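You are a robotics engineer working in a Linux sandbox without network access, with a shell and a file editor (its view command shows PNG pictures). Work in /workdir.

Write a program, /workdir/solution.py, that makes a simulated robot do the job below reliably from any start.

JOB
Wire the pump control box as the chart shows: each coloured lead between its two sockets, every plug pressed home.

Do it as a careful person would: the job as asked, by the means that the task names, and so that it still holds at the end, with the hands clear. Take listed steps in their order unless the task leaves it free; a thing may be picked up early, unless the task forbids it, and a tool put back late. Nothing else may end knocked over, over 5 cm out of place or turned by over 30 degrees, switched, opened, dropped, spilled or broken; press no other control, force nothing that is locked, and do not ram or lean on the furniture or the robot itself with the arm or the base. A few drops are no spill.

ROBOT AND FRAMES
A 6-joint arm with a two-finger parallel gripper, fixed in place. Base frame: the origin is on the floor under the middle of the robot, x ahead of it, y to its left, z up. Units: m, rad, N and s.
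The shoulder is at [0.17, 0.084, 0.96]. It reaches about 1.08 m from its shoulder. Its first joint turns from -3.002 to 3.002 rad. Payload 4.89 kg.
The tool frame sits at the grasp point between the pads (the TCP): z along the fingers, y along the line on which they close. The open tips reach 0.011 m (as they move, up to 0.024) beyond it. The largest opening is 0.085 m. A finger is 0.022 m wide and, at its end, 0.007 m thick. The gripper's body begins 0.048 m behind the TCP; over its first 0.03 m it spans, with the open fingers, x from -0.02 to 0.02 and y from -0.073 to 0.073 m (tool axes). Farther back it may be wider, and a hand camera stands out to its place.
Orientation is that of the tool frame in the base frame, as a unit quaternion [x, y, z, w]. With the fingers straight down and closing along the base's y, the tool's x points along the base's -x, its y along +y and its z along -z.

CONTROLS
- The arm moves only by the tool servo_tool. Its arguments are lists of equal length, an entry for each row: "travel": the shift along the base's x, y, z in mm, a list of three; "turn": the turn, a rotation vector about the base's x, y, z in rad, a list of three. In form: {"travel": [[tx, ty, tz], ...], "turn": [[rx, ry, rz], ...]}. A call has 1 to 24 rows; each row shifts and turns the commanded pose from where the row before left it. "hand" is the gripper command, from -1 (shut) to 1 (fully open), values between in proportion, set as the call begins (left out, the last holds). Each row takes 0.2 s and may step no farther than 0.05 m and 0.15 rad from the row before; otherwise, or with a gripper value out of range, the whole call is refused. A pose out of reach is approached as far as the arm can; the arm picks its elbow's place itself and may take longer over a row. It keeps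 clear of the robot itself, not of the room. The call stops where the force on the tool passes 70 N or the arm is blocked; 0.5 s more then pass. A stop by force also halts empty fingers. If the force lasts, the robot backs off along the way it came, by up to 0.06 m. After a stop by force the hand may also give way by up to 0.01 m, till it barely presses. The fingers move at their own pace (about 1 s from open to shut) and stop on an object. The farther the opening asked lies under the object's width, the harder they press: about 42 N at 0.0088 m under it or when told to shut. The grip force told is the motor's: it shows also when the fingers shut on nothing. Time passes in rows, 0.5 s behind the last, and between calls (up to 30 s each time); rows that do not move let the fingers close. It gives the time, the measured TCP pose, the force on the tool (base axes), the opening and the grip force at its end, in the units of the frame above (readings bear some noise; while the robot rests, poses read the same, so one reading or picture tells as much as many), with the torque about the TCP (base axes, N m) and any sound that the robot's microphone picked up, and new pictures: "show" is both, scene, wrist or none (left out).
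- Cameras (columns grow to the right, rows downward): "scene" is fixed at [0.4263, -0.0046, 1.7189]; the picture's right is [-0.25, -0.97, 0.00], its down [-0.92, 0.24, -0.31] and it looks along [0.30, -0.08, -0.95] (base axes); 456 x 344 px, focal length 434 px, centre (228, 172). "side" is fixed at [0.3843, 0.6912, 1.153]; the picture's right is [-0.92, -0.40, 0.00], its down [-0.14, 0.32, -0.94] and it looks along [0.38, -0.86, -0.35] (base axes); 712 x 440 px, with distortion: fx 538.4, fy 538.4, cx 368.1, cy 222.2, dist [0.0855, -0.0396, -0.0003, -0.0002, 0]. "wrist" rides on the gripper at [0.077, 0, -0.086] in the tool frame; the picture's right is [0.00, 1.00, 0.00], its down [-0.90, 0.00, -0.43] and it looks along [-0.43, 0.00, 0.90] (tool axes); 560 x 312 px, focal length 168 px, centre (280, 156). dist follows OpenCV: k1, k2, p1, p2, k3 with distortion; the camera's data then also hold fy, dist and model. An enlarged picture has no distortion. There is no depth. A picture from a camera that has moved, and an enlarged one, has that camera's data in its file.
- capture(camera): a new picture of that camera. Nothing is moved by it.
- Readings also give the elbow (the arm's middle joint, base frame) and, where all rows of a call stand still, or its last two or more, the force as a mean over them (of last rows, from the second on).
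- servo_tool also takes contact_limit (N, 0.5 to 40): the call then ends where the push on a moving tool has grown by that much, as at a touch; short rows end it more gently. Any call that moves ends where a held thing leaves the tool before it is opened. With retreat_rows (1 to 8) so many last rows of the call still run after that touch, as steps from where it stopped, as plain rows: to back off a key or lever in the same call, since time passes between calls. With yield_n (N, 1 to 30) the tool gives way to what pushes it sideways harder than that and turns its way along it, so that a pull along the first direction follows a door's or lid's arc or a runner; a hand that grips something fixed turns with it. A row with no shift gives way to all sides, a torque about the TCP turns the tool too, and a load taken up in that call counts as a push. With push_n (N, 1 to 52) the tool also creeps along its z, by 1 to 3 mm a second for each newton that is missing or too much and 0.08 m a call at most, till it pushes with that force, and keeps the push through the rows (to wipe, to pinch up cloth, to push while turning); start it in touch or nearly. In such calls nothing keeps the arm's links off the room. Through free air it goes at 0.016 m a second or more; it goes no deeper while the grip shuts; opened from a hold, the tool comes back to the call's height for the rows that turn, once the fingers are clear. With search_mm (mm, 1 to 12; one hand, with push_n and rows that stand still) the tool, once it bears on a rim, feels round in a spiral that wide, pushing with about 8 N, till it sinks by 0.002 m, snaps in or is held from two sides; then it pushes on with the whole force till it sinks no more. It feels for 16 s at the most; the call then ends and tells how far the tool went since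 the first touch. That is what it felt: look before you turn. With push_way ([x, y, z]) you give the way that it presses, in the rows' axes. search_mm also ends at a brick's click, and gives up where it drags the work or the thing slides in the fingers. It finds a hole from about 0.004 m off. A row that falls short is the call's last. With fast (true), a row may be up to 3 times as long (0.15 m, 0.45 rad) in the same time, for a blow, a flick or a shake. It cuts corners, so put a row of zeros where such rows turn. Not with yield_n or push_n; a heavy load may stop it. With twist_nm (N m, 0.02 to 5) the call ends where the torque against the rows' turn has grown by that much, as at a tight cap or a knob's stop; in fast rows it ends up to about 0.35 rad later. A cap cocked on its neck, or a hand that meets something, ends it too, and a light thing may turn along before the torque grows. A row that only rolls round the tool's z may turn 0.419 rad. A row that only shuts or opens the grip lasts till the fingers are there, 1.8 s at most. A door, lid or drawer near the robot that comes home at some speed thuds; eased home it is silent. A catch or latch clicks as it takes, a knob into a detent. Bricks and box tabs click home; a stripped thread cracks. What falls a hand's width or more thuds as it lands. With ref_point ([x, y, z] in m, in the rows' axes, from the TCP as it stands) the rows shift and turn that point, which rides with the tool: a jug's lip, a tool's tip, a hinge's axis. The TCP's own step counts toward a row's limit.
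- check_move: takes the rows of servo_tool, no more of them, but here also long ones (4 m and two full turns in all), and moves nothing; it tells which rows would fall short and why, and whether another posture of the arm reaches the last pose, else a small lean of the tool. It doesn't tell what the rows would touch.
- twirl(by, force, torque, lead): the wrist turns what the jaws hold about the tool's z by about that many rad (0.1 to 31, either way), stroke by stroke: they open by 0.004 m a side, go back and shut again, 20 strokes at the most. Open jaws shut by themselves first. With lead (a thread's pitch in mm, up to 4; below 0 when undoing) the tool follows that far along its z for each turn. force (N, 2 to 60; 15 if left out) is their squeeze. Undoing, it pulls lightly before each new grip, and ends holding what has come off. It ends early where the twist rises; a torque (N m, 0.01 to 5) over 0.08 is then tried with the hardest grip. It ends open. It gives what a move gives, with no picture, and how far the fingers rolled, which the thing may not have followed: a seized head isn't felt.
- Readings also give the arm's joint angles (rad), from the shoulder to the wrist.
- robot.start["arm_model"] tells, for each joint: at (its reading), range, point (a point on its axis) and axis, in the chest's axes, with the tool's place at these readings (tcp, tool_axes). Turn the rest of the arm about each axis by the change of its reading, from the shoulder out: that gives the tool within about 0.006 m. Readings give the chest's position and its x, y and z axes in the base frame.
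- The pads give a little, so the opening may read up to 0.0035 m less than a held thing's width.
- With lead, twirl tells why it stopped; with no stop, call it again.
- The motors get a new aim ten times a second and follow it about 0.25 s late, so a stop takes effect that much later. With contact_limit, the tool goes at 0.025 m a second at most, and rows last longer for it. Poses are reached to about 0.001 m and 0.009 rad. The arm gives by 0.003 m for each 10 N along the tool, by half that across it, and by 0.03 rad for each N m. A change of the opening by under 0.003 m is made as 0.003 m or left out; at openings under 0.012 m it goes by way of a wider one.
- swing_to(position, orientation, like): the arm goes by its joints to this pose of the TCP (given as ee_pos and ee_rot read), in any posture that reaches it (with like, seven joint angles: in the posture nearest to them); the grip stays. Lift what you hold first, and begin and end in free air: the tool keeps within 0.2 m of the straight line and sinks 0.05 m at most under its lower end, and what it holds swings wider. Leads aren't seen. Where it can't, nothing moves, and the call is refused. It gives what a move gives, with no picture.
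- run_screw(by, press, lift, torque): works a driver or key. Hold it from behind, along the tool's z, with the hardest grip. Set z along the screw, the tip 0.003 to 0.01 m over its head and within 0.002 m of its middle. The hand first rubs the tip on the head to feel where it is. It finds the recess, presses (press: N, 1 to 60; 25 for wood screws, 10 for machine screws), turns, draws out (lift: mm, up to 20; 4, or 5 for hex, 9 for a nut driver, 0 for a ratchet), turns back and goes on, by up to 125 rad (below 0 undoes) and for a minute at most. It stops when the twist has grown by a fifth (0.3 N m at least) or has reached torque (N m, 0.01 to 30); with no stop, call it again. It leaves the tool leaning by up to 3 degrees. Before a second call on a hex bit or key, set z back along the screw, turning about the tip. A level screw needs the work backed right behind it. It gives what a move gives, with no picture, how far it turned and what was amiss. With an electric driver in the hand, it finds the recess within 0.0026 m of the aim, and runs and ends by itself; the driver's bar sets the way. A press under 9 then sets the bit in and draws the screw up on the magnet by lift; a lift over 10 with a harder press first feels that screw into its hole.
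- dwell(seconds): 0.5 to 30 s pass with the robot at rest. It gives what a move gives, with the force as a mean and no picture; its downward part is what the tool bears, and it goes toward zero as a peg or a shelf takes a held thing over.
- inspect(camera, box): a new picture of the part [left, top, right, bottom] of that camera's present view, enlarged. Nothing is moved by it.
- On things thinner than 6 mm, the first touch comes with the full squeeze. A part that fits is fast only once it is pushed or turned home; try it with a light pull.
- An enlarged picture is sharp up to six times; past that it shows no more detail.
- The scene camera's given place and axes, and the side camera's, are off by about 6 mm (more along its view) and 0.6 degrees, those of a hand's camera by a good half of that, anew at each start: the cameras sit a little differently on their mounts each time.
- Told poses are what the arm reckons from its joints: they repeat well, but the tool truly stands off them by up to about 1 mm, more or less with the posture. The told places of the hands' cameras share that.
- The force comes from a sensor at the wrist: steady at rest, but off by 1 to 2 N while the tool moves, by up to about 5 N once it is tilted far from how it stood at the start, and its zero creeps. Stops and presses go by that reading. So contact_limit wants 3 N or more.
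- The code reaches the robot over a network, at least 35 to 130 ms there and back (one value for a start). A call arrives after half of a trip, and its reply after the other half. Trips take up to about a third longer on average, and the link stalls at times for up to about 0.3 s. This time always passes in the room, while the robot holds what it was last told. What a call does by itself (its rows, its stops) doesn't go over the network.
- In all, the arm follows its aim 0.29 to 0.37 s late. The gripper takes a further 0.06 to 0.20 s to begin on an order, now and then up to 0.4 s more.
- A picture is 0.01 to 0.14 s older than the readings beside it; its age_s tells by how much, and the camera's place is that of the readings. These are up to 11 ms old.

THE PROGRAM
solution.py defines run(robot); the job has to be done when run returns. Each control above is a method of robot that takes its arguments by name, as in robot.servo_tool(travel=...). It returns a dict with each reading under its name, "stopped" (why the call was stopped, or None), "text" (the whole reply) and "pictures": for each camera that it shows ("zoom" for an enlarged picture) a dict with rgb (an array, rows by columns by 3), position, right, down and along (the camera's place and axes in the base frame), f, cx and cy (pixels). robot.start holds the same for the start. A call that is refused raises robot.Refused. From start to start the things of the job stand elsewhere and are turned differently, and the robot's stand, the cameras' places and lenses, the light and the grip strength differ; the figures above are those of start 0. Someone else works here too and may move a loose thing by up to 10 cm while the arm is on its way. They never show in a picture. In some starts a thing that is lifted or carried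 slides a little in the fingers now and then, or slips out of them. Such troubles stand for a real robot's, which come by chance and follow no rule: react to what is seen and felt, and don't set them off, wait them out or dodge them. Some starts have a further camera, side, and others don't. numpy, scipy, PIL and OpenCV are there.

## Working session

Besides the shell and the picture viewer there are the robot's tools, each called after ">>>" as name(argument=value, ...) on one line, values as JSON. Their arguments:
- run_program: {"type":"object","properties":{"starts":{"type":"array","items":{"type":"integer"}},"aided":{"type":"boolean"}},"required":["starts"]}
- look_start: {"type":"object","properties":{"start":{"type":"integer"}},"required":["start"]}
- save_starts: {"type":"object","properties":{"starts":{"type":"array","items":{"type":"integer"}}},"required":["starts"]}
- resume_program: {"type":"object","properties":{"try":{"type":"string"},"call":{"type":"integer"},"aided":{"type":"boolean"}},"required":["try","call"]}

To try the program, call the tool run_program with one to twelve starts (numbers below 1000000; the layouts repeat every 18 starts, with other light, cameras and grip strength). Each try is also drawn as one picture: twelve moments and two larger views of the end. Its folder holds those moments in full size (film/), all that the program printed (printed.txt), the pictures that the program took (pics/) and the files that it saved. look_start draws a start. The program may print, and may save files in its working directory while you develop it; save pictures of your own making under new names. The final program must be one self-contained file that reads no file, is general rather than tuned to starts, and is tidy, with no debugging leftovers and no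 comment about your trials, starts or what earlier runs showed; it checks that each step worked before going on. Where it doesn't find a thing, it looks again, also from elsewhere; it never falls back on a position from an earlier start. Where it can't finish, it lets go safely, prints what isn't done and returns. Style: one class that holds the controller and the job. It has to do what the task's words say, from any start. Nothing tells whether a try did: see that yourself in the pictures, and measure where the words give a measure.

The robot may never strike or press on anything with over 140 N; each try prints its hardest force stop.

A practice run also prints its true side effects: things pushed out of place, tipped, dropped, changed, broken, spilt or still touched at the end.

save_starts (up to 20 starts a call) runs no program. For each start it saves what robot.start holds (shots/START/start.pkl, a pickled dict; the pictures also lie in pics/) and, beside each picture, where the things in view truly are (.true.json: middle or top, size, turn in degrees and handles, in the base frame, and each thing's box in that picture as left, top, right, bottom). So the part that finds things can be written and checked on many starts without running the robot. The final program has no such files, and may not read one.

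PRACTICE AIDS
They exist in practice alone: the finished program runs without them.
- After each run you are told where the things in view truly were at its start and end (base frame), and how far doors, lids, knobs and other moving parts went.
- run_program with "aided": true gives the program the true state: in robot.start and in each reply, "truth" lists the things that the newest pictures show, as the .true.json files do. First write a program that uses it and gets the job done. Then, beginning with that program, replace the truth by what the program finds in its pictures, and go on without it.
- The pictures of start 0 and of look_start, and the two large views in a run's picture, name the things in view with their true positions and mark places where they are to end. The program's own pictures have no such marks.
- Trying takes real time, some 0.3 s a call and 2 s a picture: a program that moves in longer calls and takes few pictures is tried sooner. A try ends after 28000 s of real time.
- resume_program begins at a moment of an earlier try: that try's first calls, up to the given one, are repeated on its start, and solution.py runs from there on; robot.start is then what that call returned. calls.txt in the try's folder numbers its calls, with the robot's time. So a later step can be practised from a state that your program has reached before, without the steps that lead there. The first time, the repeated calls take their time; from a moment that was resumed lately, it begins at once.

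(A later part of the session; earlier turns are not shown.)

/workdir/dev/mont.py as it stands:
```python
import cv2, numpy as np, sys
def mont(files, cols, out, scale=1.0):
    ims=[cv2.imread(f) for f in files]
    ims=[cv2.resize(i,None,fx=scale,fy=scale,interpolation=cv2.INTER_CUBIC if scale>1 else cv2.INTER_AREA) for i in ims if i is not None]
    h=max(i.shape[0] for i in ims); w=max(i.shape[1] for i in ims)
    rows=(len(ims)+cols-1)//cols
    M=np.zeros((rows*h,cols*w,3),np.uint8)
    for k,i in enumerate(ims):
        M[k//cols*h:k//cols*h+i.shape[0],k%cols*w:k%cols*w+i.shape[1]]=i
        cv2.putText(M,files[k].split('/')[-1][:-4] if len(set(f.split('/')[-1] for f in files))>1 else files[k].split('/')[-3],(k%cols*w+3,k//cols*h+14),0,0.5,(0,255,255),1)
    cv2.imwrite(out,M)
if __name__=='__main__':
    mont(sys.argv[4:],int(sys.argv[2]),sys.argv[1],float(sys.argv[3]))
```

```bash
cd /workdir; cat dev/job.py | tail -n +521
```

```text
        box = self.box if box is None else box
        return box[:3] + LAYOUT @ spin(UP * box[3]).T

    def distance_to_fixtures(self, points):
        """Each point's distance from the box and the chart; below 0 inside them."""
        u, v, z = ((points - self.box[:3]) @ self.box_axes).T[..., None]
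        front, back, right, left, top = PARTS.T
        out = np.array([np.maximum(front - u, u - back), np.maximum(right - v, v - left), z - top])
        distance = (np.linalg.norm(np.maximum(out, 0), axis=0) + np.minimum(out.max(0), 0)).min(1)
        if self.chart is not None:
            origin, axes = self.chart
            _, lateral, off = ((points - origin) @ axes).T
            out = np.array([off - 0.004, abs(lateral) - 0.218, points[:, 2] - origin[2] - 0.145])
            distance = np.minimum(distance, np.linalg.norm(np.maximum(out, 0), axis=0) + np.minimum(out.max(0), 0))
        return distance

    def standing_plugs(self):
        balls = [plug_balls(Plug(point, UP)) for point in self.sockets()[sorted(self.seated)]]
        return np.vstack(balls + [np.zeros((0, 4))])

    def arches(self):
        """Balls along the bows that the cables of the wired leads make."""
        balls = [np.zeros((0, 4))]
        for pair in self.wiring.values():
            if self.seated.issuperset(pair):
                a, b = self.sockets()[list(pair)]
                t = np.linspace(0.1, np.pi - 0.1, 21)[:, None]
                bow = a + (b - a) * (1 - np.cos(t)) / 2 + UP * (0.035 + 0.062 * np.sin(t) ** 0.7)
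                balls.append(np.column_stack([bow, np.full(len(bow), 0.004)]))
        return np.vstack(balls)

    def body(self, pose, opening, held=None):
        """Balls for the hand, the wrist and the held plug at a pose."""
        p, R = pose
        balls = hand_balls(opening) if held is None else np.vstack([hand_balls(2 * RADIUS), plug_balls(held)])
        centre, across, link = self.wrist(p, R[:, 2])
        joint = centre + self.wrist_link * link
        wrist = [(*point, 0.062) for point in (centre, joint, joint - self.wrist_offset * across)]
        return np.vstack([np.column_stack([p + balls[:, :3] @ R.T, balls[:, 3]]), wrist])

    @staticmethod
    def gap(balls, others):
        if not len(others):
            return 1.0
        return (np.linalg.norm(balls[:, None, :3] - others[:, :3], axis=-1) - balls[:, 3:] - others[:, 3]).min()

    def clearance(self, balls):
        """The room between the balls and the box, the chart and the seated plugs."""
        return min((self.distance_to_fixtures(balls[:, :3]) - balls[:, 3]).min(), self.gap(balls, self.standing_plugs()))

    def within_reach(self, pose):
        """The pose drawn towards the robot till the arm reaches it with ease."""
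        for _ in range(20):
            if not -1 < self.slack(pose) < 0.02:
                break
            pose = shifted(pose, 0.015 * unit((self.shoulder - pose[0]) * [1, 1, 0]))
        return pose

    def route_cost(self, route):
        rows = self.rows(route, 0.02)
        if min(self.slack(pose) for pose in rows) < -0.004:
            return np.inf
        arches, cost = self.arches(), 0.02 * len(rows)
        for pose in rows:
            balls = self.body(pose, self.state["opening"], self.held)
            room = min(self.clearance(balls), (balls[:, 2] - balls[:, 3]).min() - self.bench)
            cost += 3 * max(0, 1 - room / 0.015) ** 2 + 0.3 * max(0, 1 - self.gap(balls, arches) / 0.015)
        return cost

    def travel(self, goal, heights=(0, 0.08, 0.14, 0.2)):
        """Goes to the goal by the clearest of a few ways, at these heights over the sockets."""
        routes = []
        for height, out in product(heights, (0, 0.06)):
            corners = [self.within_reach((np.r_[p[:2], max(p[2], self.box[2] + height)] + out * self.front, R))
                       for p, R in (self.pose, goal)]
            routes.append(corners + [goal] if height or out else [goal])
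        costs = [self.route_cost(route) for route in routes]
        return min(costs) < np.inf and self.servo(routes[np.argmin(costs)])

    # Looking

    def picture(self, point, half):
        """An enlarged wrist picture that reaches at least this far round the point."""
        p, R = self.pose
        lens = self.robot.start["pictures"]["wrist"]
        height, width = lens["rgb"].shape[:2]
        d = (point - p - R @ EYE) @ R @ EYE_AXES
        size = np.clip(half * lens["f"] / d[2], height / 12, height / 2) * np.array([width / height, 1])
        centre = np.clip([lens["cx"], lens["cy"]] + lens["f"] * d[:2] / d[2], size, [width, height] - size)
        box = np.round(np.r_[centre - size, centre + size]).astype(int).tolist()
        shot = self.robot.inspect(camera="wrist", box=box)["pictures"]["zoom"]
        axes = np.column_stack([shot[name] for name in ("right", "down", "along")])
        view = {"rgb": shot["rgb"].astype(np.float32), "f": shot["f"], "range": d[2],
                "centre": np.array([shot["cx"], shot["cy"]]) - 0.5, "told": (np.array(shot["position"]), axes)}
        view = mounted(view, self.mount)
        return dict(view, fingers=covered(view, *(p + finger_corners(self.state["opening"]) @ R.T)))

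    def colour_view(self, view, colour):
        """The view with its map of the colour, for which the dark hollows of the box do not count as black."""
        def corners(part, grown, bottom):
            front, back, right, left, top = part + grown * np.array([-1, 1, -1, 1, 0])
            return self.box[:3] + np.array(list(product((front, back), (right, left), (top, bottom)))) @ self.box_axes.T

        whole = [corners(np.r_[PARTS[11, :4], 0], 0.002, -BOX_HEIGHT)]
        whole += [corners(gland, 0.004, -BOX_HEIGHT) for gland in PARTS[9:11]]
        hollows = covered(view, *whole) & ~covered(view, *(corners(block, -0.001, 0) for block in PARTS[:5]))
        return with_colour(dict(view, hollows=hollows), colour, self.white)

    def round_from_front(self, degrees):
        return spin(UP * np.radians(degrees)) @ self.front

    def spot_box(self, view, near):
        """The box's place and turn from its rings in one picture, or None."""
        grid = plane_grid(near, np.eye(3), 0.3, 0.0008)
        points = grid[peaks(ring_score(view, grid, 0.0008), 0.35, 15, 30)]
        pairs = match_layout(points[:, :2], 0.003, (0.7, 1.4))
        if len(pairs) < 8:
            return None
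        s, k = np.array(pairs).T
        a, b = LAYOUT[s, :2] @ [1, 1j], points[k, :2] @ [1, 1j]
        yaw = np.angle(np.sum((b - b.mean()) * np.conj(a - a.mean())))
        seen = project(view, points[k])
        return least_squares(lambda box: (project(view, self.sockets(box)[s]) - seen).ravel(),
                             np.r_[points[k].mean(0), yaw]).x

    def find_box(self):
        """Looks where the fixed camera points, then round about, till the sockets are seen."""
        scene = self.robot.start["pictures"]["scene"]
        aim = scene["position"] + scene["along"] * (0.78 - scene["position"][2]) / scene["along"][2]
        towards = -unit(aim * [1, 1, 0])
        self.servo([(np.r_[self.pose[0][:2], 1.1], self.pose[1])])
        for aside, nearer, elevation in ((0, 0, 75), (0, 0, 58), (0.2, 0, 65), (-0.2, 0, 65), (0, 0.15, 65), (0, -0.15, 55)):
            point = aim + aside * np.cross(UP, towards) + nearer * towards
            self.servo([self.within_reach(view_pose(point, towards, elevation, 0.42))])
            self.box = self.spot_box(self.picture(point, 0.19), point)
            if self.box is not None:
                return
        raise Unfinished("the control box was not found")

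    def calibrate(self):
        """Fits the box's place and the camera's mount to the rings as seen from several sides."""
        views = []
        for turn, elevation in ((60, 55), (0, 42), (0, 82), (-60, 55), (-30, 45), (30, 65), (-30, 65)):
            self.travel(self.within_reach(view_pose(self.box[:3], self.round_from_front(turn), elevation, 0.25)))
            views.append(self.picture(self.box[:3], 0.1))
            if len(views) >= 4 and [self.fit_rings(views, reach) for reach in (0.012, 0.004)][1]:
                return
        raise Unfinished("the sockets could not be measured")

    def fit_rings(self, views, reach):
        sightings = []
        for view in views:
            view = mounted(view, self.mount)
            rings = {s: find_ring(view, point, reach) for s, point in enumerate(self.sockets())}
            rings = {s: ring for s, ring in rings.items() if ring is not None}
            if rings:
                sightings.append((view, list(rings), project(view, np.array(list(rings.values())))))

        def misfit(x):
            sockets = self.sockets(x[6:])
            errors = [(project(mounted(view, x[:6]), sockets[s]) - seen).ravel() * 250 / view["f"]
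                      for view, s, seen in sightings]
            return np.concatenate(errors + [x[:3] / 0.003, x[3:6] / 0.006])

        fit = least_squares(misfit, np.r_[self.mount, self.box], loss="soft_l1", x_scale=0.01)
        self.mount, self.box = fit.x[:6], fit.x[6:]
        return len(fit.fun) > 70 and np.median(abs(fit.fun)) < 0.25

    def spot_chart(self, view, near):
        """The chart's place and axes from the dots that stand for the sockets, or None."""
        for yaw in (0, -0.2, 0.2, -0.4, 0.4):
            axes = spin(UP * (self.box[3] + yaw)) @ spin([0, -CHART_TILT, 0])
            dots = find_dots(view, near, axes)
            pairs = match_layout(((dots - near) @ axes)[:, :2], 0.01, (0.8, 1.6))
            if len(pairs) < 11:
                continue
            s, k = np.array(pairs).T
            seen = project(view, dots[k])
            fit = least_squares(lambda x: (project(view, x[:3] + CHART_SCALE * LAYOUT[s] @ (spin(x[3:]) @ axes).T)
                                           - seen).ravel(), np.r_[near, 0, 0, 0], loss="soft_l1")
            if np.median(abs(fit.fun)) < 1.5:
                return fit.x[:3], spin(fit.x[3:]) @ axes
        return None

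    def read_chart(self):
        """Learns from the colours of the chart's dots which lead joins which sockets."""
        near = self.box[:3] - 0.27 * self.front + 0.08 * UP
        for turn, elevation, distance in ((0, 35, 0.5), (15, 45, 0.45), (-15, 45, 0.45), (0, 25, 0.58)):
            self.travel(view_pose(near, self.round_from_front(turn), elevation, distance))
            view = self.picture(near, 0.22)
            self.chart = self.spot_chart(view, near)
            if self.chart is None:
                continue
            origin, axes = self.chart
            image = cv2.blur(view["rgb"], (3, 3))
            margins = np.array([(u, v, 0) for u in np.linspace(-0.1, 0.1, 9) for v in (-0.19, 0.19)])
            self.white = np.median(sample(image, project(view, origin + margins @ axes.T)), 0)
            dots = sample(image, project(view, origin + CHART_SCALE * LAYOUT @ axes.T)) / self.white * 200
            nearest = np.argmin([tint_distance(dots, tint) for tint in COLOURS.values()], 0)
            wiring = {colour: tuple(np.nonzero(nearest == i)[0]) for i, colour in enumerate(COLOURS)}
            if all(len(pair) == 2 for pair in wiring.values()):
                self.wiring = wiring
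                return
        raise Unfinished("the chart could not be read")

    def over_box(self, points):
        u, v, _ = ((points - self.box[:3]) @ self.box_axes).T
        return (abs(u + 0.004) < 0.113) & (abs(v) < 0.154)

    def survey(self):
        """Looks over the bench and the box from above and notes where each lead's plugs seem to lie."""
        self.grip(WIDE)
        left = self.box_axes[:, 1] * (1 if (self.pose[0] - self.box[:3]) @ self.box_axes[:, 1] > 0 else -1)
        self.overview = []
        for aside, shifts in ((0.3, (-0.14, 0.14)), (0, (0.04,)), (-0.3, (-0.14, 0.14))):
            point = self.box[:3] + aside * left + 0.03 * self.front - BOX_HEIGHT * UP
            self.travel(self.within_reach(view_pose(point, self.front, 78, 0.45)))
            self.overview += [self.picture(point + shift * self.front, 0.16) for shift in shifts]
        grid = plane_grid(self.box[:3] + (RADIUS - BOX_HEIGHT) * UP, self.box_axes, (0.36, 0.6), 0.002).reshape(-1, 3)
        grid[self.over_box(grid)] += BOX_HEIGHT * UP
        grid = grid[self.distance_to_fixtures(grid) > 0.002]
        for colour, pair in self.wiring.items():
            if not self.seated.issuperset(pair):
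                found = [scored for view in self.overview
                         for scored in find_plugs([self.colour_view(view, colour)], grid, LYING)]
                self.loose[colour] = [(score, plug) for score, plug in distinct(found) if not self.is_seated(plug, 0.02)]

    def bare(self, points):
        """Which points the last survey showed as bare bench."""
        bare = np.zeros(len(points), bool)
        images = [cv2.blur(view["rgb"], (3, 3)) / np.float32(self.white / self.white.mean()) for view in self.overview]
        bench = np.median(np.concatenate([image[::8, ::8].reshape(-1, 3) for image in images]), 0)
        for view, image in zip(self.overview, images):
            alike = (tint_distance(image, bench / bench.sum()) < 0.035) & (image.mean(-1) > 0.5 * bench.mean())
            pixels = project(view, points)
            bare |= in_view(view, pixels) & (sample(cv2.erode(np.uint8(alike), np.ones((9, 9))), pixels) > 0)
        return bare

    def is_seated(self, plug, within=0.008):
        gaps = np.linalg.norm(self.sockets()[list(self.seated)] + BODY / 2 * UP - middle(plug), axis=1)
        return any(gaps < within)

    def settle(self, views, plug):
        """The plug fitted to the views, and laid flat on the bench if that fits about as well."""
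        plug = fit_plug(views, plug, ANYHOW)
        if middle(plug)[2] < self.bench + RADIUS + 0.005 and abs(plug.axis[2]) < 0.4:
            flat = Plug(np.r_[plug.shoulder[:2], self.bench + RADIUS], unit(plug.axis * [1, 1, 0]))
            flat = fit_plug(views, flat, LYING)
            if score_of(views, flat) > score_of(views, plug) - 0.06:
                return flat
        return plug

    def look_from(self, point, turn, elevation, half):
        """A picture of the point from about that side and height, steeper where the arm has no room."""
        for steeper, distance in ((0, 0.25), (10, 0.25), (20, 0.27), (30, 0.32)):
            pose = view_pose(point, self.round_from_front(turn), min(elevation + steeper, 79), distance)
            pose = self.within_reach(pose)
            if self.clearance(self.body(pose, self.state["opening"])) > 0.02 and self.travel(pose):
                break
        return self.picture(point, half)

    def look_at(self, colour, point, steeper=0):
        """The loose plugs of the colour round the point, and the views from two sides that show them."""
        elevations = np.array((70, 50) if point[2] < self.box[2] else (38, 26)) + steeper
        turn = 26 if (self.pose[0] - point) @ self.box_axes[:, 1] < 0 else -26
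< truncated lines 266-272 >
...le(plug)[None]) > 0.003])
        return [(score, plug) for score, plug in found if score > max(0.45, found[0][0] - 0.25)], views

    def locate(self, colour, most):
        """The lead's loose plugs, sought where they were last seen and then all over the bench."""
        for fresh in (False, True):
            if fresh:
                self.survey()
            guesses, looked = [middle(plug) for _, plug in self.loose.get(colour, [])], []
            for guess in guesses[:4 if fresh else 1]:
                point = np.mean([other for other in guesses[:2] + [guess] if np.linalg.norm(other - guess) < 0.06], 0)
                if any(np.linalg.norm(point - other) < 0.04 for other in looked):
                    continue
                looked.append(point)
                for steeper in (0, 24) if point[2] > self.box[2] else (0,):
                    found, views = self.look_at(colour, point, steeper)
                    if found:
                        self.loose[colour] = found[:most]
                        return [plug for _, plug in found[:most]], views
        return [], []

    def partner(self, colour):
        """The lead's other plug as it hangs or stands beside the held one, or None."""
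        held = middle(in_room(self.pose, self.held))
        view = self.colour_view(self.picture(held - 0.05 * UP, 0.13), colour)
        points = held + block_of_points((-0.14, -0.14, -0.24), (0.14, 0.14, 0.03), 0.004)
        beside = np.linalg.norm(np.cross(unit(points - view["eye"]), held - view["eye"]), axis=1) > 0.012
        for _, guess in find_plugs([view], points[beside & (points[:, 2] > self.bench)], HANGING)[:2]:
            if self.is_seated(guess, 0.02):
                continue
            close = self.colour_view(self.picture(middle(guess), 0.025), colour)
            sight = unit(middle(guess) - close["eye"])
            points = middle(guess) + block_of_points((-0.006, -0.006, -0.06), (0.007, 0.007, 0.06), 0.003) @ frame(sight, UP).T
            for score, plug in find_plugs([close], points, HANGING)[:1]:
                if score > 0.5:
                    return plug
        return None

    # Planning

    def grasps(self, plug, pitches, depths=(0.0057,)):
        """The clear ways to take the plug, each with its cost."""
        others = [plug_balls(other) for found in self.loose.values() for score, other in found[:2]
                  if score > 0.65 and np.linalg.norm(middle(other) - middle(plug)) > 0.01]
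        others, arches = np.vstack(others + [np.zeros((0, 4))]), self.arches()
        top = frame(plug.axis, UP + 0.001 * self.front)[:, 0]
        for pitch, depth, turn in product(pitches, depths, range(-180, 180, 10)):
            grasp = Grasp(plug, spin(plug.axis * np.radians(turn)) @ top, pitch, depth)
            poses = [shifted(grasp_pose(grasp), back * way_off(grasp.side)) for back in (0, 0.01, 0.02, 0.035)]
            slack = min(self.slack(poses[0]), self.slack(poses[-1]))
            if slack < 0:
                continue
            balls = np.vstack([self.body(pose, AJAR) for pose in poses])
            if (balls[:, 2] - balls[:, 3]).min() < self.bench - 0.0005:
                continue
            room = min(self.clearance(balls), self.gap(balls, others))
            if room > 0.0008:
                cost = abs(pitch - pitches[0]) / 20 + (depths[0] - depth) / 0.002 + 2 * self.times_tried(poses[0][0], 0.006)
                yield cost + shortfall(room, 0.006) + shortfall(slack, 0.02) + shortfall(self.gap(balls, arches), 0.012), grasp

    def times_tried(self, points, within):
        return sum(np.linalg.norm(points - tried, axis=-1) < within for tried in self.tried)

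    def insertions(self, socket, held):
        """The clear ways to seat the held plug in the socket: cost, the hand's lean and the tool's axes."""
        arches = self.arches()
        for turn in range(-105, 106, 15):
            lean = self.round_from_front(turn)
            pose = upright_pose(held, self.sockets()[socket], lean)
            slack = min(self.slack(pose), self.slack(shifted(pose, 0.1 * UP)))
            balls = np.vstack([self.body(shifted(pose, back * way_off(lean)), AJAR) for back in (0, 0.02, 0.04)])
            room = self.gap(balls, self.standing_plugs())
            if slack > 0.005 and room > 0.002 and self.clearance(balls) > 0.001:
                cost = abs(turn) / 150 + shortfall(room, 0.008) + shortfall(slack, 0.04)
                yield cost + 2 * shortfall(self.gap(balls, arches), 0.012), lean, pose[1]

    def standing_room(self, long):
        """Spots where a hanging plug can be stood, and their cost: on the blocks or, for a long lead, the bench."""
        spots = plane_grid(self.box[:3], self.box_axes, (0.165, 0.135), 0.003).reshape(-1, 3)
        u, v, _ = ((spots - self.box[:3]) @ self.box_axes).T[..., None]
        front, back, right, left, _ = PARTS[:5].T
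        margin = np.minimum(np.minimum(u - front, back - u), np.minimum(v - right, left - v)).max(1)
        if long:
            spots = spots - BOX_HEIGHT * UP
            margin = self.distance_to_fixtures(spots) - 0.025
        spots, cost = spots[margin > 0.008], shortfall(margin[margin > 0.008], 0.019) * 6
        things = np.vstack([self.arches(), self.standing_plugs()])
        if len(things):
            cost += 8 * shortfall(np.linalg.norm(spots[:, None, :2] - things[:, :2], axis=-1).min(1), 0.036)
        return spots, cost + 3 * self.times_tried(spots, 0.02)

    def first_endings(self, held, pair, hang):
        """Cost, socket, lean and the spot for the partner, whose tip hangs so from the held one's in tool axes."""
        drop = hang @ -held.axis
        long = drop > 0.115
        spots, room = self.standing_room(long)
        for socket, target in (pair, pair[::-1]):
            offsets = (spots - self.sockets()[socket]) * [1, 1, 0]
            usual = room + np.linalg.norm(spots - self.sockets()[target], axis=1) / 0.06
            usual += 8 * shortfall(np.linalg.norm(offsets, axis=1), 0.042)
            for cost, lean, R in self.insertions(socket, held):
                rest = 0.11 * unit(R @ hang * [1, 1, 0]) if long else SPREAD * np.sign(hang[1]) * R[:, 1]
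                costs = usual + np.sum((offsets - rest) ** 2, 1) / (0.018 + 0.3 * drop) ** 2
                costs += 6 * np.maximum(0, unit(offsets) @ lean + 0.5 * long)
                yield cost + 0.5 * costs.min(), socket, lean, spots[np.argmin(costs)]

    def second_endings(self, held, socket, first):
        """Cost and lean for a lead's second plug; a far stretched cable is kept off the fingers."""
        span = self.sockets()[first] - self.sockets()[socket]
        for cost, lean, _ in self.insertions(socket, held):
            yield cost + (1 + unit(span) @ lean) * (np.linalg.norm(span) / 0.2) ** 2, lean

    def choose_grasp(self, plugs, pair):
        """The best grasp that lets a plug be seated straight away, or None."""
        options, endings = [], {}
        socket, first = sorted(pair, key=self.seated.__contains__)
        for plug in plugs:
            for cost, grasp in self.grasps(plug, (35, 45)):
                pose = grasp_pose(grasp)
                hand = np.sign(sum((other.shoulder - plug.shoulder) @ pose[1][:, 1] for other in plugs))
                if (grasp.pitch, hand) not in endings:
                    held = in_hand(pose, plug)
                    hang = 0.03 * (np.array([0, hand, 0]) - held.axis)
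                    endings[grasp.pitch, hand] = list(self.second_endings(held, socket, first) if first in self.seated else
                                                      ((end[0], end[2]) for end in self.first_endings(held, pair, hang)))
                options += [(cost + ending + twist(grasp, lean), grasp) for ending, lean in endings[grasp.pitch, hand]]
        return cheapest(options)

    def places(self, long):
        """Plugs laid flat on bare bench where the lead has room and can be taken well, each with its cost."""
        now = in_room(self.pose, self.held)
        spots = plane_grid(self.box[:3] + (RADIUS - BOX_HEIGHT) * UP, self.box_axes, (0.2, 0.46), 0.02).reshape(-1, 3)
        footprint = block_of_points((-0.02, -0.05, 0), (0.17 if long else 0.12, 0.051, 0.001), 0.01)
        for axis in LYING.axes[::2]:
            points = spots[:, None] + footprint @ frame(UP, axis).T - RADIUS * UP
            taken = 1 - self.bare(points.reshape(-1, 3)).reshape(len(spots), -1).mean(1)
            for spot, share in zip(spots[taken < 0.2], taken[taken < 0.2]):
                plug = Plug(spot, axis)
                poses = grasp_pose(Grasp(plug, UP, 35, 0.0057)), laid_pose(self.held, plug)
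                if all(self.slack(shifted(pose, 0.05 * UP)) > 0.04 and self.clearance(self.body(pose, AJAR)) > 0.012
                       for pose in poses):
                    yield 40 * share + np.linalg.norm(spot - now.shoulder) / 0.2 + 0.5 * (1 - axis @ now.axis), plug

    # Handling

    def holds(self):
        return 0.009 < self.state["opening"] < 0.0155

    def take(self, colour, grasp, views):
        """Grips the plug, if a last look finds it still there."""
        pose, way = grasp_pose(grasp), way_off(grasp.side)
        if not self.travel(shifted(pose, 0.035 * way)):
            self.tried.append(pose[0])
            return False
        self.grip(AJAR)
        view = self.colour_view(self.picture(middle(grasp.plug), 0.03), colour)
        plug = self.settle(views + [view], grasp.plug)
        if score_of([view], plug) < 0.35:
            return False
        pose = grasp_pose(grasp._replace(plug=plug))
        if self.servo([shifted(pose, 0.01 * way)], contact_limit=6):
            self.servo([pose], contact_limit=5)
        if np.linalg.norm(self.pose[0] - pose[0]) < 0.0025:
            held = in_hand(self.pose, plug)
            self.grip(SHUT)
            if self.holds():
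                self.held = held
                return True
        self.tried.append(pose[0])
        self.let_go(grasp.side)
        return False

    def let_go(self, side):
        self.grip(AJAR)
        self.held = None
        self.servo([self.within_reach(shifted(self.pose, 0.045 * way_off(side)))], contact_limit=5)

    def lift(self, height):
        return self.servo([shifted(self.pose, 0.012 * UP), self.within_reach(shifted(self.pose, height * UP))]) and self.holds()

    def lay_down(self, colour):
        """Lays the held lead on a free part of the bench."""
        plug = cheapest(self.places(False))
        if plug is not None and self.lift(0.08):
            pose = laid_pose(self.held, plug)
            self.travel(self.within_reach(shifted(pose, 0.1 * UP + 0.05 * plug.axis)), (0.1, 0.16, 0.22))
            self.servo([shifted(pose, 0.012 * UP)], 0.02)
            self.servo([pose], contact_limit=4)
            self.loose[colour] = [(1, plug)]
        self.let_go(UP)

    def seat(self, socket, lean):
        """Feels the held plug into the socket and presses it home."""
        over = upright_pose(self.held, self.sockets()[socket] + (PIN + 0.004) * UP, lean)
        for reach, force in ((5, 22), (6, 26), (9, 28)):
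            self.servo([over], 0.015, contact_limit=8)
            if not self.holds():
                return False
            self.stay(push_n=force, push_way=[0, 0, -1], search_mm=reach)
            if "snap" in self.state["text"]:
                self.seated.add(socket)
                return True
            self.servo([shifted(self.pose, (over[0] - self.pose[0]) * UP + 0.004 * UP)])
        return False

    def seat_first(self, colour):
        """Carries the lead to the box, stands its hanging plug on a flat spot and seats the held one."""
        pair = self.wiring[colour]
        hover = self.sockets()[list(pair)].mean(0)
        hover += (0.15 - (hover - self.box[:3]) @ self.front) * self.front + 0.2 * UP
        if not (self.lift(0.07) and self.travel(upright_pose(self.held, hover, self.front), (0.16, 0.2, 0.24)) and self.holds()):
            return False
        held, partner = in_room(self.pose, self.held), self.partner(colour)
        hang = (tip(partner) - tip(held) if partner else 0.06 * (-self.front - UP)) @ self.pose[1]
        ending = cheapest((cost, rest) for cost, *rest in self.first_endings(self.held, pair, hang))
        if ending is None:
            return False
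        socket, lean, spot = ending
        R = upright_pose(self.held, spot, lean)[1]
        touching = upright_pose(self.held, spot - R @ hang + PIN * UP, lean)
        lowest = self.box[2] + PIN + 0.008 - in_room(touching, self.held).shoulder[2]
        self.travel(shifted(touching, (self.box[2] - spot[2] + 0.06) * UP), (0, 0.2, 0.24))
        self.servo([shifted(touching, max(-0.01, lowest) * UP)], 0.015)
        self.tried.append(spot)
        self.loose[colour] = [(0, Plug(spot + PIN * UP, UP))]
        self.travel(upright_pose(self.held, self.sockets()[socket] + 0.022 * UP, lean), (0,))
        if not (self.holds() and self.seat(socket, lean)):
            return False
        self.let_go(lean)
        return True

    def seat_second(self, colour, grasp):
        socket, first = sorted(self.wiring[colour], key=self.seated.__contains__)
        lean = cheapest((cost + twist(grasp, lean), lean) for cost, lean in self.second_endings(self.held, socket, first))
        if lean is None or not self.lift(0.014):
            return False
        goal = upright_pose(self.held, self.sockets()[socket] + 0.022 * UP, lean)
        if not (self.travel(goal, (0, 0.05, 0.08)) and self.holds() and self.seat(socket, lean)):
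            return False
        self.let_go(lean)
        return True

    def wire(self, colour):
        pair, self.tried = self.wiring[colour], []
        for _ in range(10):
            seated = self.seated.intersection(pair)
            if len(seated) == 2:
                self.loose.pop(colour, None)
                return
            plugs, views = self.locate(colour, 2 - len(seated))
            grasp = self.choose_grasp(plugs, pair)
            if grasp is not None:
                if self.take(colour, grasp, views):
                    if not (self.seat_second(colour, grasp) if seated else self.seat_first(colour)):
                        self.let_go(self.front)
            elif seated:
                self.seated -= seated
                self.loose[colour] = [(0, Plug(self.sockets()[seated.pop()], UP))]
            elif plugs:
                grasp = cheapest(option for plug in plugs for option in self.grasps(plug, (75, 90, 60, 105, 120), (0.0057, 0.003)))
                if grasp is None:
                    return
                if self.take(colour, grasp, views):
                    self.lay_down(colour)

    def work(self):
        self.find_box()
        self.read_chart()
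        self.calibrate()
        self.survey()
        for colour in sorted(self.wiring, key=lambda colour: -LAYOUT[list(self.wiring[colour]), 0].sum()):
            self.wire(colour)
```

```bash
cd /workdir; cat dev/dbg.py; cat dev/pk.py; cat solution.py
```

```text
import sys,pickle,time,os
sys.path.insert(0,'/workdir/dev')
from job import *
import job
np.set_printoptions(precision=4,suppress=True,linewidth=200)
KEEP=('mount','box','chart','white','wiring','seated','loose','held','overview','shoulder','upper_arm','forearm','wrist_offset','wrist_link','hand_length','roll_limit')
class Spy:
    """counts calls"""
    def __init__(s,r,n=0): s.r=r; s.n=n; s.start=r.start; s.Refused=r.Refused
    def __getattr__(s,k):
        f=getattr(s.r,k)
        def g(**kw):
            s.n+=1; s.last=f(**kw); return s.last
        return g
class Dbg(BoxWiring):
    def save(s,name):
        d={k:getattr(s,k) for k in KEEP}; d['overview']=[dict(v,rgb=v['rgb'].astype(np.uint8)) for v in s.overview]; d['n']=s.robot.n; d['start']={k:s.robot.start[k] for k in ('arm_model','pictures','chest position')}
        pickle.dump(d,open(f'/workdir/dev/states/{name}.pkl','wb')); print('==',name,'call',s.robot.n)
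    @classmethod
    def load(cls,robot,name):
        d=pickle.load(open(f'/workdir/dev/states/{name}.pkl','rb'))
        r=Spy(robot,d['n']); r.start={**robot.start,**d['start']}
        s=cls(r)
        for k in KEEP: setattr(s,k,d.get(k))
        return s
    def loc(s,p): return ((np.asarray(p)-s.box[:3])@s.box_axes*1000).round(1)
    def rep(s,tag):
        l=s.state
        tip=s.loc(in_room(s.pose,s.held).shoulder) if s.held is not None else s.loc(s.pose[0])
        print(f"#{s.robot.n} {tag} t={l['clock']} at={tip} F={l['wrist_force']} T={l['wrist_torque']} open={l['opening']} stop={l['stopped']}", [x for x in l['text'].split('\n') if not x.startswith(('clock','ee_','wrist_','opening','grip_','joint','elbow','chest'))])
    def pl(s,p): return '(%.0f %.0f %.0f|%.2f %.2f %.2f)'%(*s.loc(p.shoulder),*(p.axis@s.box_axes))
    def ang(s,v): return round(np.degrees(np.arctan2(-(v@s.box_axes)[1],-(v@s.box_axes)[0])))
    def look_at(s,c,point,*a):
        found,views=super().look_at(c,point,*a); print(f'#{s.robot.n} look',c,s.loc(point).round(),[f'{sc:.2f} {s.pl(p)}' for sc,p in found]); return found,views
    def survey(s):
        super().survey(); print(f'#{s.robot.n} survey',' '.join(c+':'+','.join(f'{sc:.2f}' for sc,p in f[:3]) for c,f in s.loose.items()))
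    def take(s,c,g,v):
        r=super().take(c,g,v); print(f'#{s.robot.n}  take',r,s.loc(g.plug.shoulder).round(),g.pitch,s.ang(g.side),g.depth,s.state['opening']); return r
    def partner(s,c):
        h=super().partner(c); print(f'#{s.robot.n}  partner',h and (((tip(h)-tip(in_room(s.pose,s.held)))@s.box_axes*1000).round(),(h.axis@s.box_axes).round(2)),[s.loc(t['centre'])-s.loc(middle(h)) for t in s.robot.last.get('truth',[]) if h and t['name']==c+' plug']); return h
    def seat(s,k,lean):
        print('  seat',NAMES[k],s.ang(lean),'spot',s.tried and s.loc(s.tried[-1])); return super().seat(k,lean)
    def lay_down(s,c):
        t0=time.process_time(); super().lay_down(c); print(f'#{s.robot.n}  laid',s.pl(s.loose[c][0][1]),round(time.process_time()-t0,1))
    def stay(s,rows=1,**k):
        super().stay(rows,**k)
        if 'push_n' in k: print(f'#{s.robot.n}  press',s.state['clock'],s.loc(in_room(s.pose,s.held).shoulder),[x.replace('the tool went since the first touch','went') for x in s.state['text'].split('\n') if x.startswith(('the tool','heard'))])
    def servo(s,poses,*a,**k):
        r=super().servo(poses,*a,**k); e=np.linalg.norm(s.pose[0]-poses[-1][0])*1000
        if not r or e>4 or 'heard' in s.state['text']: s.rep(f'   servo err {e:.1f}')
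        return r
    def travel(s,*a,**k):
        r=super().travel(*a,**k)
        if not r: print(f'#{s.robot.n}   travel failed',s.loc(a[0][0]),s.slack(a[0]))
        return r
    def wire(s,c):
        s.save(f'{s.name}_{c}'); super().wire(c); print('DONE',c,s.seated.issuperset(s.wiring[c]),s.state['clock'])
    name=os.path.basename(os.getcwd())
    def picture(s,*a):
        v=super().picture(*a)
        d={k:v[k] for k in v if k not in('rgb','fingers')}; d['pose']=s.pose; d['opening']=s.state['opening']; d['held']=s.held
        pickle.dump(d,open(f'v{s.robot.n}.pkl','wb')); return v
def load_view(f,s,rng=0.27):
    import json
    c=json.load(open(f.replace('.png','.json'))); rgb=cv2.imread(f)[:,:,::-1].astype(np.float32)
    v={'rgb':rgb,'f':c['f'],'range':rng,'centre':np.array([c['cx'],c['cy']])-0.5,'told':(np.array(c['position']),np.column_stack([c[k] for k in('right','down','along')])),'fingers':np.zeros(rgb.shape[:2],bool)}
    return mounted(v,s.mount)
def offline(name):
    class R: start={}; Refused=Exception
    R.start=pickle.load(open('/workdir/shots/0/start.pkl','rb'))
    return Dbg.load(R,name)
def overlay(v,plugs,scale=3,half=0.035,showmap=False):
    c=project(v,middle(plugs[0])); h=half*v['f']/v['range']; k=150/h*scale/2
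    M=np.array([[k,0,75*scale-k*c[0]],[0,k,75*scale-k*c[1]]])
    src=np.dstack([np.nan_to_num(v['map'],nan=.4)*255]*3) if showmap else v['rgb']
    im=np.clip(cv2.warpAffine(src,M,(150*scale,150*scale),flags=cv2.INTER_CUBIC),0,255).astype(np.uint8)[:,:,::-1].copy()
    for p,col in zip(plugs,[(0,255,255),(255,0,255),(255,255,0)]*3):
        for q in np.vstack([outline_pixels(v,p.shoulder[None],p.axis[None],[0])[0,0],project(v,p.shoulder-PIN*p.axis)]): cv2.circle(im,tuple(np.int32(np.round(M@np.r_[q,1]))),1,col,-1)
    return im

def getview(run,k,s):
    import pk
    f=pk.table(run)[k]; d=os.path.dirname(f)+f'/../v{k}.pkl'
    v=load_view(f,s)
    if os.path.exists(d):
        v.update(pickle.load(open(d,'rb'))); p,R=v['pose']; v['fingers']=covered(v,*(p+finger_corners(v['opening'])@R.T))
    return v
# pk.py run cols scale call numbers...  -> montage of the inspect pictures of these calls
import sys,glob,os
sys.path.insert(0,'/workdir/dev')
import cv2,numpy as np
def table(run):
    run=glob.glob(f'/workdir/runs/{run}*')[0]
    calls=[int(l.split()[0]) for l in open(run+'/calls.txt') if l.split() and l.split()[-1]=='inspect']
    fs=sorted(glob.glob(run+'/pics/*zoom.png'),key=lambda f:int(os.path.basename(f).split('_')[0]))
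    return dict(zip(calls[::-1],fs[::-1]))
if __name__=='__main__':
    T=table(sys.argv[1]); cols=int(sys.argv[2]); sc=float(sys.argv[3]); want=[]
    for a in sys.argv[4:]:
        lo,hi=(a.split('-')*2)[:2]; want+=[k for k in sorted(T) if int(lo)<=k<=int(hi)]
    ims=[]
    for k in want:
        im=cv2.resize(cv2.imread(T[k])[::-1,::-1],(int(560*sc),int(312*sc)),interpolation=cv2.INTER_AREA); cv2.putText(im,str(k),(3,16),0,0.6,(0,255,255),2); ims.append(im)
    ims+=[ims[0]*0]*(-len(ims)%cols)
    cv2.imwrite('/workdir/dev/m1.png',np.vstack([np.hstack(ims[i:i+cols]) for i in range(0,len(ims),cols)]))
import sys; sys.path.insert(0,'/workdir/dev')
from dbg import *
def run(robot):
    s=Dbg(Spy(robot)); t0=time.time()
    s.work(); print(time.time()-t0)
```

```bash
cd /workdir; sed -n 780,795p dev/job.py; cat runs/013_start1/printed.txt | cut -c1-260; ls runs/013_start1 | head -30; cat dev/last.sh
```

```text
        return self.picture(point, half)

    def look_at(self, colour, point, steeper=0):
        """The loose plugs of the colour round the point, and the views from two sides that show them."""
        elevations = np.array((70, 50) if point[2] < self.box[2] else (38, 26)) + steeper
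        turn = 26 if (self.pose[0] - point) @ self.box_axes[:, 1] < 0 else -26
        views = [self.colour_view(self.look_from(point, sign * turn, elevation, 0.07), colour)
                 for sign, elevation in zip((1, -1), elevations)]
        points = block_of_points(np.r_[point[:2] - 0.08, self.bench + RADIUS], np.r_[point[:2] + 0.08, self.bench + 0.1], 0.003)
        points = points[self.distance_to_fixtures(points) > 0.003]
        plugs = [self.settle(views, plug) for score, plug in find_plugs(views, points, ANYHOW) if score > 0.35]
        found = distinct([(score_of(views, plug), plug) for plug in plugs if not self.is_seated(plug)
                          and middle(plug)[2] > self.bench + 0.003 and self.distance_to_fixtures(middle(plug)[None]) > 0.003])
        return [(score, plug) for score, plug in found if score > max(0.45, found[0][0] - 0.25)], views

    def locate(self, colour, most):
#21 survey brown:0.98,0.96,0.59 red:0.85,0.84,0.44 orange:0.91,0.88,0.55 green:0.99,0.98,0.49 blue:0.93,0.80,0.49 purple:0.93,0.91,0.45 black:0.86,0.81,0.56
== 013_start1_black call 21
#25 look black [ 118. -231.  -36.] ['0.82 (104 -218 -36|-0.03 -1.00 0.00)', '0.68 (145 -219 -33|0.15 -0.90 -0.41)']
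#31  take True [ 104. -218.  -36.] 35 -2 0.0057 0.012
#35  partner (array([ -1.,  24., -26.]), array([0.48, 0.38, 0.79])) [array([ 1.4,  0.7, -0.5]), array([ -8.5, -32.4,  28.5])]
  seat motor COM 0 spot [ 60. -63.   0.]
#40  press 72.0 [  59.2 -115.9    0.3] ['went: [-0.0006, -0.0001, -0.0082]', 'heard: snap']
#46 look black [ 60. -63.  22.] []
#50 look black [ 60. -63.  22.] ['0.61 (59 -116 13|-0.27 -0.03 0.96)', '0.51 (73 -62 3|-0.34 0.09 0.94)', '0.46 (58 -59 -6|-0.51 -0.29 0.81)']
#57  take False [  59. -116.   13.] 35 -4 0.0057 0.0248
#61 look black [  56. -116.   25.] []
#65 look black [  56. -116.   25.] ['0.52 (59 -116 18|-0.30 -0.19 0.94)', '0.51 (76 -60 -8|-0.31 -0.08 0.95)']
#67  take False [  59. -116.   18.] 35 0 0.0057 0.0248
#71 look black [  55. -118.   30.] ['0.48 (71 -60 8|-0.12 -0.19 0.97)', '0.47 (60 -61 10|0.84 -0.14 -0.53)']
#76  take True [ 71. -60.   8.] 35 -2 0.0057 0.012
  seat overload OUT 0 spot [  34.5 -115.6   38. ]
#80  press 134.3 [ 53.7 -61.8  -1.3] ['went: [-0.0011, 0.0004, -0.0081]', 'heard: snap']
DONE black True 138.1
== 013_start1_red call 82
#86 look red [ 63. 174. -36.] ['1.00 (91 161 -36|0.05 1.00 0.00)', '0.95 (49 163 -36|0.05 1.00 0.00)']
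#91  take True [ 91. 161. -36.] 35 -3 0.0057 0.012
#95  partner (array([  6.,  28., -27.]), array([-0.17,  0.17,  0.97])) [array([ -1.6, -31.5,  27.1]), array([ 2.3,  0.5, -1.9])]
  seat overload IN 0 spot [54. 24.  0.]
#100  press 172.3 [ 54.  -23.9   0.3] ['went: [-0.0007, 0.0002, -0.0083]', 'heard: snap']
#106 look red [54. 24. 22.] ['0.93 (54 33 9|-0.02 -0.20 0.98)']
#111  take True [54. 33.  9.] 35 -5 0.0057 0.0125
  seat switch OUT 0 spot [54. 24.  0.]
#115  press 196.1 [53.5 24.  -0.1] ['went: [-0.0007, 0.0002, -0.0076]', 'heard: snap']
DONE red True 199.9
== 013_start1_brown call 117
#121 look brown [ 87. 284. -36.] ['0.89 (70 276 -36|0.26 0.97 0.00)', '0.88 (110 265 -36|0.26 0.96 0.00)']
#126  take True [ 70. 276. -36.] 75 -15 0.0057 0.012
#132  laid (20 380 -36|-0.50 0.86 0.00) 4.7
#136 look brown [ 14. 390. -36.] ['0.94 (40 390 -36|-0.29 0.96 0.00)', '0.94 (19 380 -36|-0.51 0.86 0.00)']
#141  take True [ 19. 380. -36.] 35 30 0.0057 0.012
#145  partner (array([  9., -30., -32.]), array([-0.15, -0.18,  0.97])) [array([ 2.3, -0.6, -0.8]), array([-6.8, 33.4, 31.2])]
  seat mains L 0 spot [54. 63.  0.]
#150  press 266.7 [ 52.3 116.2   0.5] ['went: [-0.0007, 0.0001, -0.0078]', 'heard: snap']
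#156 look brown [54. 63. 22.] ['1.00 (39 59 10|0.21 0.15 0.97)']
#161  take True [39. 59. 10.] 35 -6 0.0057 0.0125
  seat switch IN 0 spot [54. 63.  0.]
#165  press 291.3 [54.6 62.2 -1.1] ['went: [-0.0003, 0.0001, -0.0084]', 'heard: snap']
DONE brown True 295.1
== 013_start1_orange call 167
#171 look orange [   0. -224.  -36.] ['0.98 (-9 -207 -36|-0.30 -0.95 0.00)', '0.97 (31 -219 -36|-0.30 -0.95 0.00)']
#176  take True [  31. -219.  -36.] 35 -17 0.0057 0.012
#180  partner (array([  8., -36., -49.]), array([-0.11, -0.17,  0.98])) []
  seat capacitor C 0 spot [ -18. -117.    0.]
#185  press 332.1 [-26.5 -46.2   0.7] ['went: [-0.0013, 0.0002, -0.0085]', 'heard: snap']
#191 look orange [ -18. -117.   22.] ['0.86 (-18 -112 9|-0.10 0.21 0.97)']
#196  take True [ -18. -112.    9.] 35 5 0.0057 0.012
  seat motor START 0 spot [ -18. -117.    0.]
#200  press 356.6 [  17.3 -116.    -0.7] ['went: [-0.0006, 0.0, -0.008]', 'heard: snap']
DONE orange True 360.4
== 013_start1_blue call 202
#206 look blue [-45. 282. -36.] ['1.00 (-69 263 -36|-0.24 0.97 0.00)', '1.00 (-28 273 -36|-0.24 0.97 0.00)']
#211  take True [-69. 263. -36.] 35 14 0.0057 0.012
#215  partner (array([ 12., -33., -36.]), array([ 0.27, -0.21,  0.94])) [array([ 2.6, -0.3, -1.4]), array([-16.5,  37.6,  35.6])]
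  seat mains N -15 spot [-21.  51.   0.]
#220  press 396.4 [ -4.2 115.8   0.7] ['went: [-0.0006, 0.0003, -0.0082]', 'heard: snap']
#226 look blue [-21.  51.  22.] ['1.00 (-14 53 10|0.22 0.19 0.96)']
#231  take True [-14.  53.  10.] 35 0 0.0057 0.012
  seat capacitor A 0 spot [-21.  51.   0.]
#235  press 421.4 [-26.6  46.1   0.4] ['went: [-0.0019, 0.0004, -0.0085]', 'heard: snap']
DONE blue True 425.0
== 013_start1_purple call 237
#241 look purple [-100. -275.  -36.] ['1.00 (-79 -253 -36|0.37 -0.93 0.00)', '1.00 (-118 -268 -36|0.37 -0.93 0.00)']
#246  take True [-118. -268.  -36.] 35 22 0.0057 0.012
#250  partner None []
  seat motor MAIN 0 spot [-15. -12.   0.]
#255  press 459.4 [ -25.  -116.     0.2] ['went: [-0.0007, 0.0002, -0.0084]', 'heard: snap']
#261 look purple [-15. -12.  22.] ['0.82 (-29 -23 6|0.73 -0.57 0.37)']
#265 look purple [ -26. -116.   12.] ['0.99 (-26 -116 0|-0.04 -0.00 1.00)']
#270  take True [ -26. -116.    0.] 35 86 0.0057 0.0125
#271    servo err 0.3 t=484.0 at=[ -25.6 -116.1   70.6] F=[-0.1, -2.2, 1.6] T=[0.07, -0.03, 0.0] open=0.0125 stop=None ['heard: pop']
#274  partner None []
  seat motor MAIN 90 spot [ -69. -117.    0.]
#279  press 501.1 [ -24.9 -115.4    0.5] ['went: [0.0003, -0.0012, -0.008]', 'heard: snap']
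#285 look purple [ -69. -117.   22.] ['0.90 (-26 -176 -26|0.53 0.65 0.55)']
#290  take True [ -26. -176.  -26.] 45 97 0.0057 0.0128
  seat capacitor B 0 spot [ -69. -117.    0.]
#294  press 534.5 [-24.   -0.3  -0.2] ['went: [-0.0016, -0.0005, -0.0106]', 'heard: snap']
DONE purple True 538.3
== 013_start1_green call 296
#300 look green [-127.  184.  -36.] ['0.99 (-134 167 -36|-0.46 0.89 0.00)', '0.99 (-97 185 -36|-0.45 0.89 0.00)']
#305  take True [-134.  167.  -36.] 35 27 0.0057 0.012
#310  partner None []
  seat mains E -75 spot [ 24. 117.   0.]
#315  press 576.1 [-60.6 115.3   0.8] ['went: [0.0, 0.0013, -0.0084]', 'heard: snap']
#321 look green [ 24. 117.  22.] []
#325 look green [ 24. 117.  22.] []
#334 survey green:0.78,0.52,0.46
#338 look green [-64.  82.   6.] ['0.91 (-86 75 -28|0.60 0.43 0.67)']
#342 look green [-61. 116.  12.] ['0.93 (-61 116 0|-0.04 -0.00 1.00)', '0.90 (-86 76 -28|0.58 0.43 0.69)']
#348  take True [-61. 116.   0.] 35 4 0.0057 0.0128
#349    servo err 0.8 t=624.5 at=[-61.3 116.   71.1] F=[-0.5, -0.3, 0.3] T=[-0.01, -0.04, -0.01] open=0.0128 stop=None ['heard: pop']
#353  partner None []
  seat motor E -15 spot [-39. -51.   0.]
#358  press 651.5 [ -66.4 -117.3    3.5] ['went: [0.0008, -0.0025, -0.0038]']
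#361  press 671.3 [ -65.  -116.5    2.1] ['went: [0.0013, -0.0004, -0.0035]']
#362    servo err 5.7 t=672.2 at=[ -63.  -111.9   14.2] F=[-0.3, -0.2, 0.0] T=[-0.03, -0.03, -0.01] open=0.012 stop=None []
#364  press 677.6 [ -66.2 -116.6   -1.6] ['went: [-0.0001, 0.0003, -0.0076]', 'heard: snap']
#370 look green [-39. -51.  22.] ['0.73 (-85 -35 -29|0.52 -0.52 0.68)']
#375  take True [-85. -35. -29.] 45 -30 0.0057 0.0128
  seat mains E -60 spot [-39. -51.   0.]
#379  press 705.6 [-59.5 113.9  -0.7] ['went: [-0.0004, 0.0019, -0.011]', 'heard: snap']
DONE green True 709.4
455.59574699401855
calls.txt
film
film.png
pics
printed.txt
solution.py
v104.pkl
v106.pkl
v108.pkl
v11.pkl
v119.pkl
v121.pkl
v123.pkl
v13.pkl
v134.pkl
v136.pkl
v138.pkl
v144.pkl
v145.pkl
v15.pkl
v154.pkl
v156.pkl
v158.pkl
v16.pkl
v169.pkl
v171.pkl
v173.pkl
v179.pkl
v18.pkl
v180.pkl
#!/bin/bash
# usage: last.sh cols scale pattern
R=$(ls -d /workdir/runs/* | tail -1); cd /workdir
python3 dev/mont.py dev/m1.png ${1:-3} ${2:-0.9} $(ls $R/pics/*.png | grep -v /000_ | grep -E "${3:-.}")
```

```bash
cd /workdir; python3 dev/pk.py 013 3 0.9 250 274 310 353 179 180 44-50 
```

```text
(no output)
```

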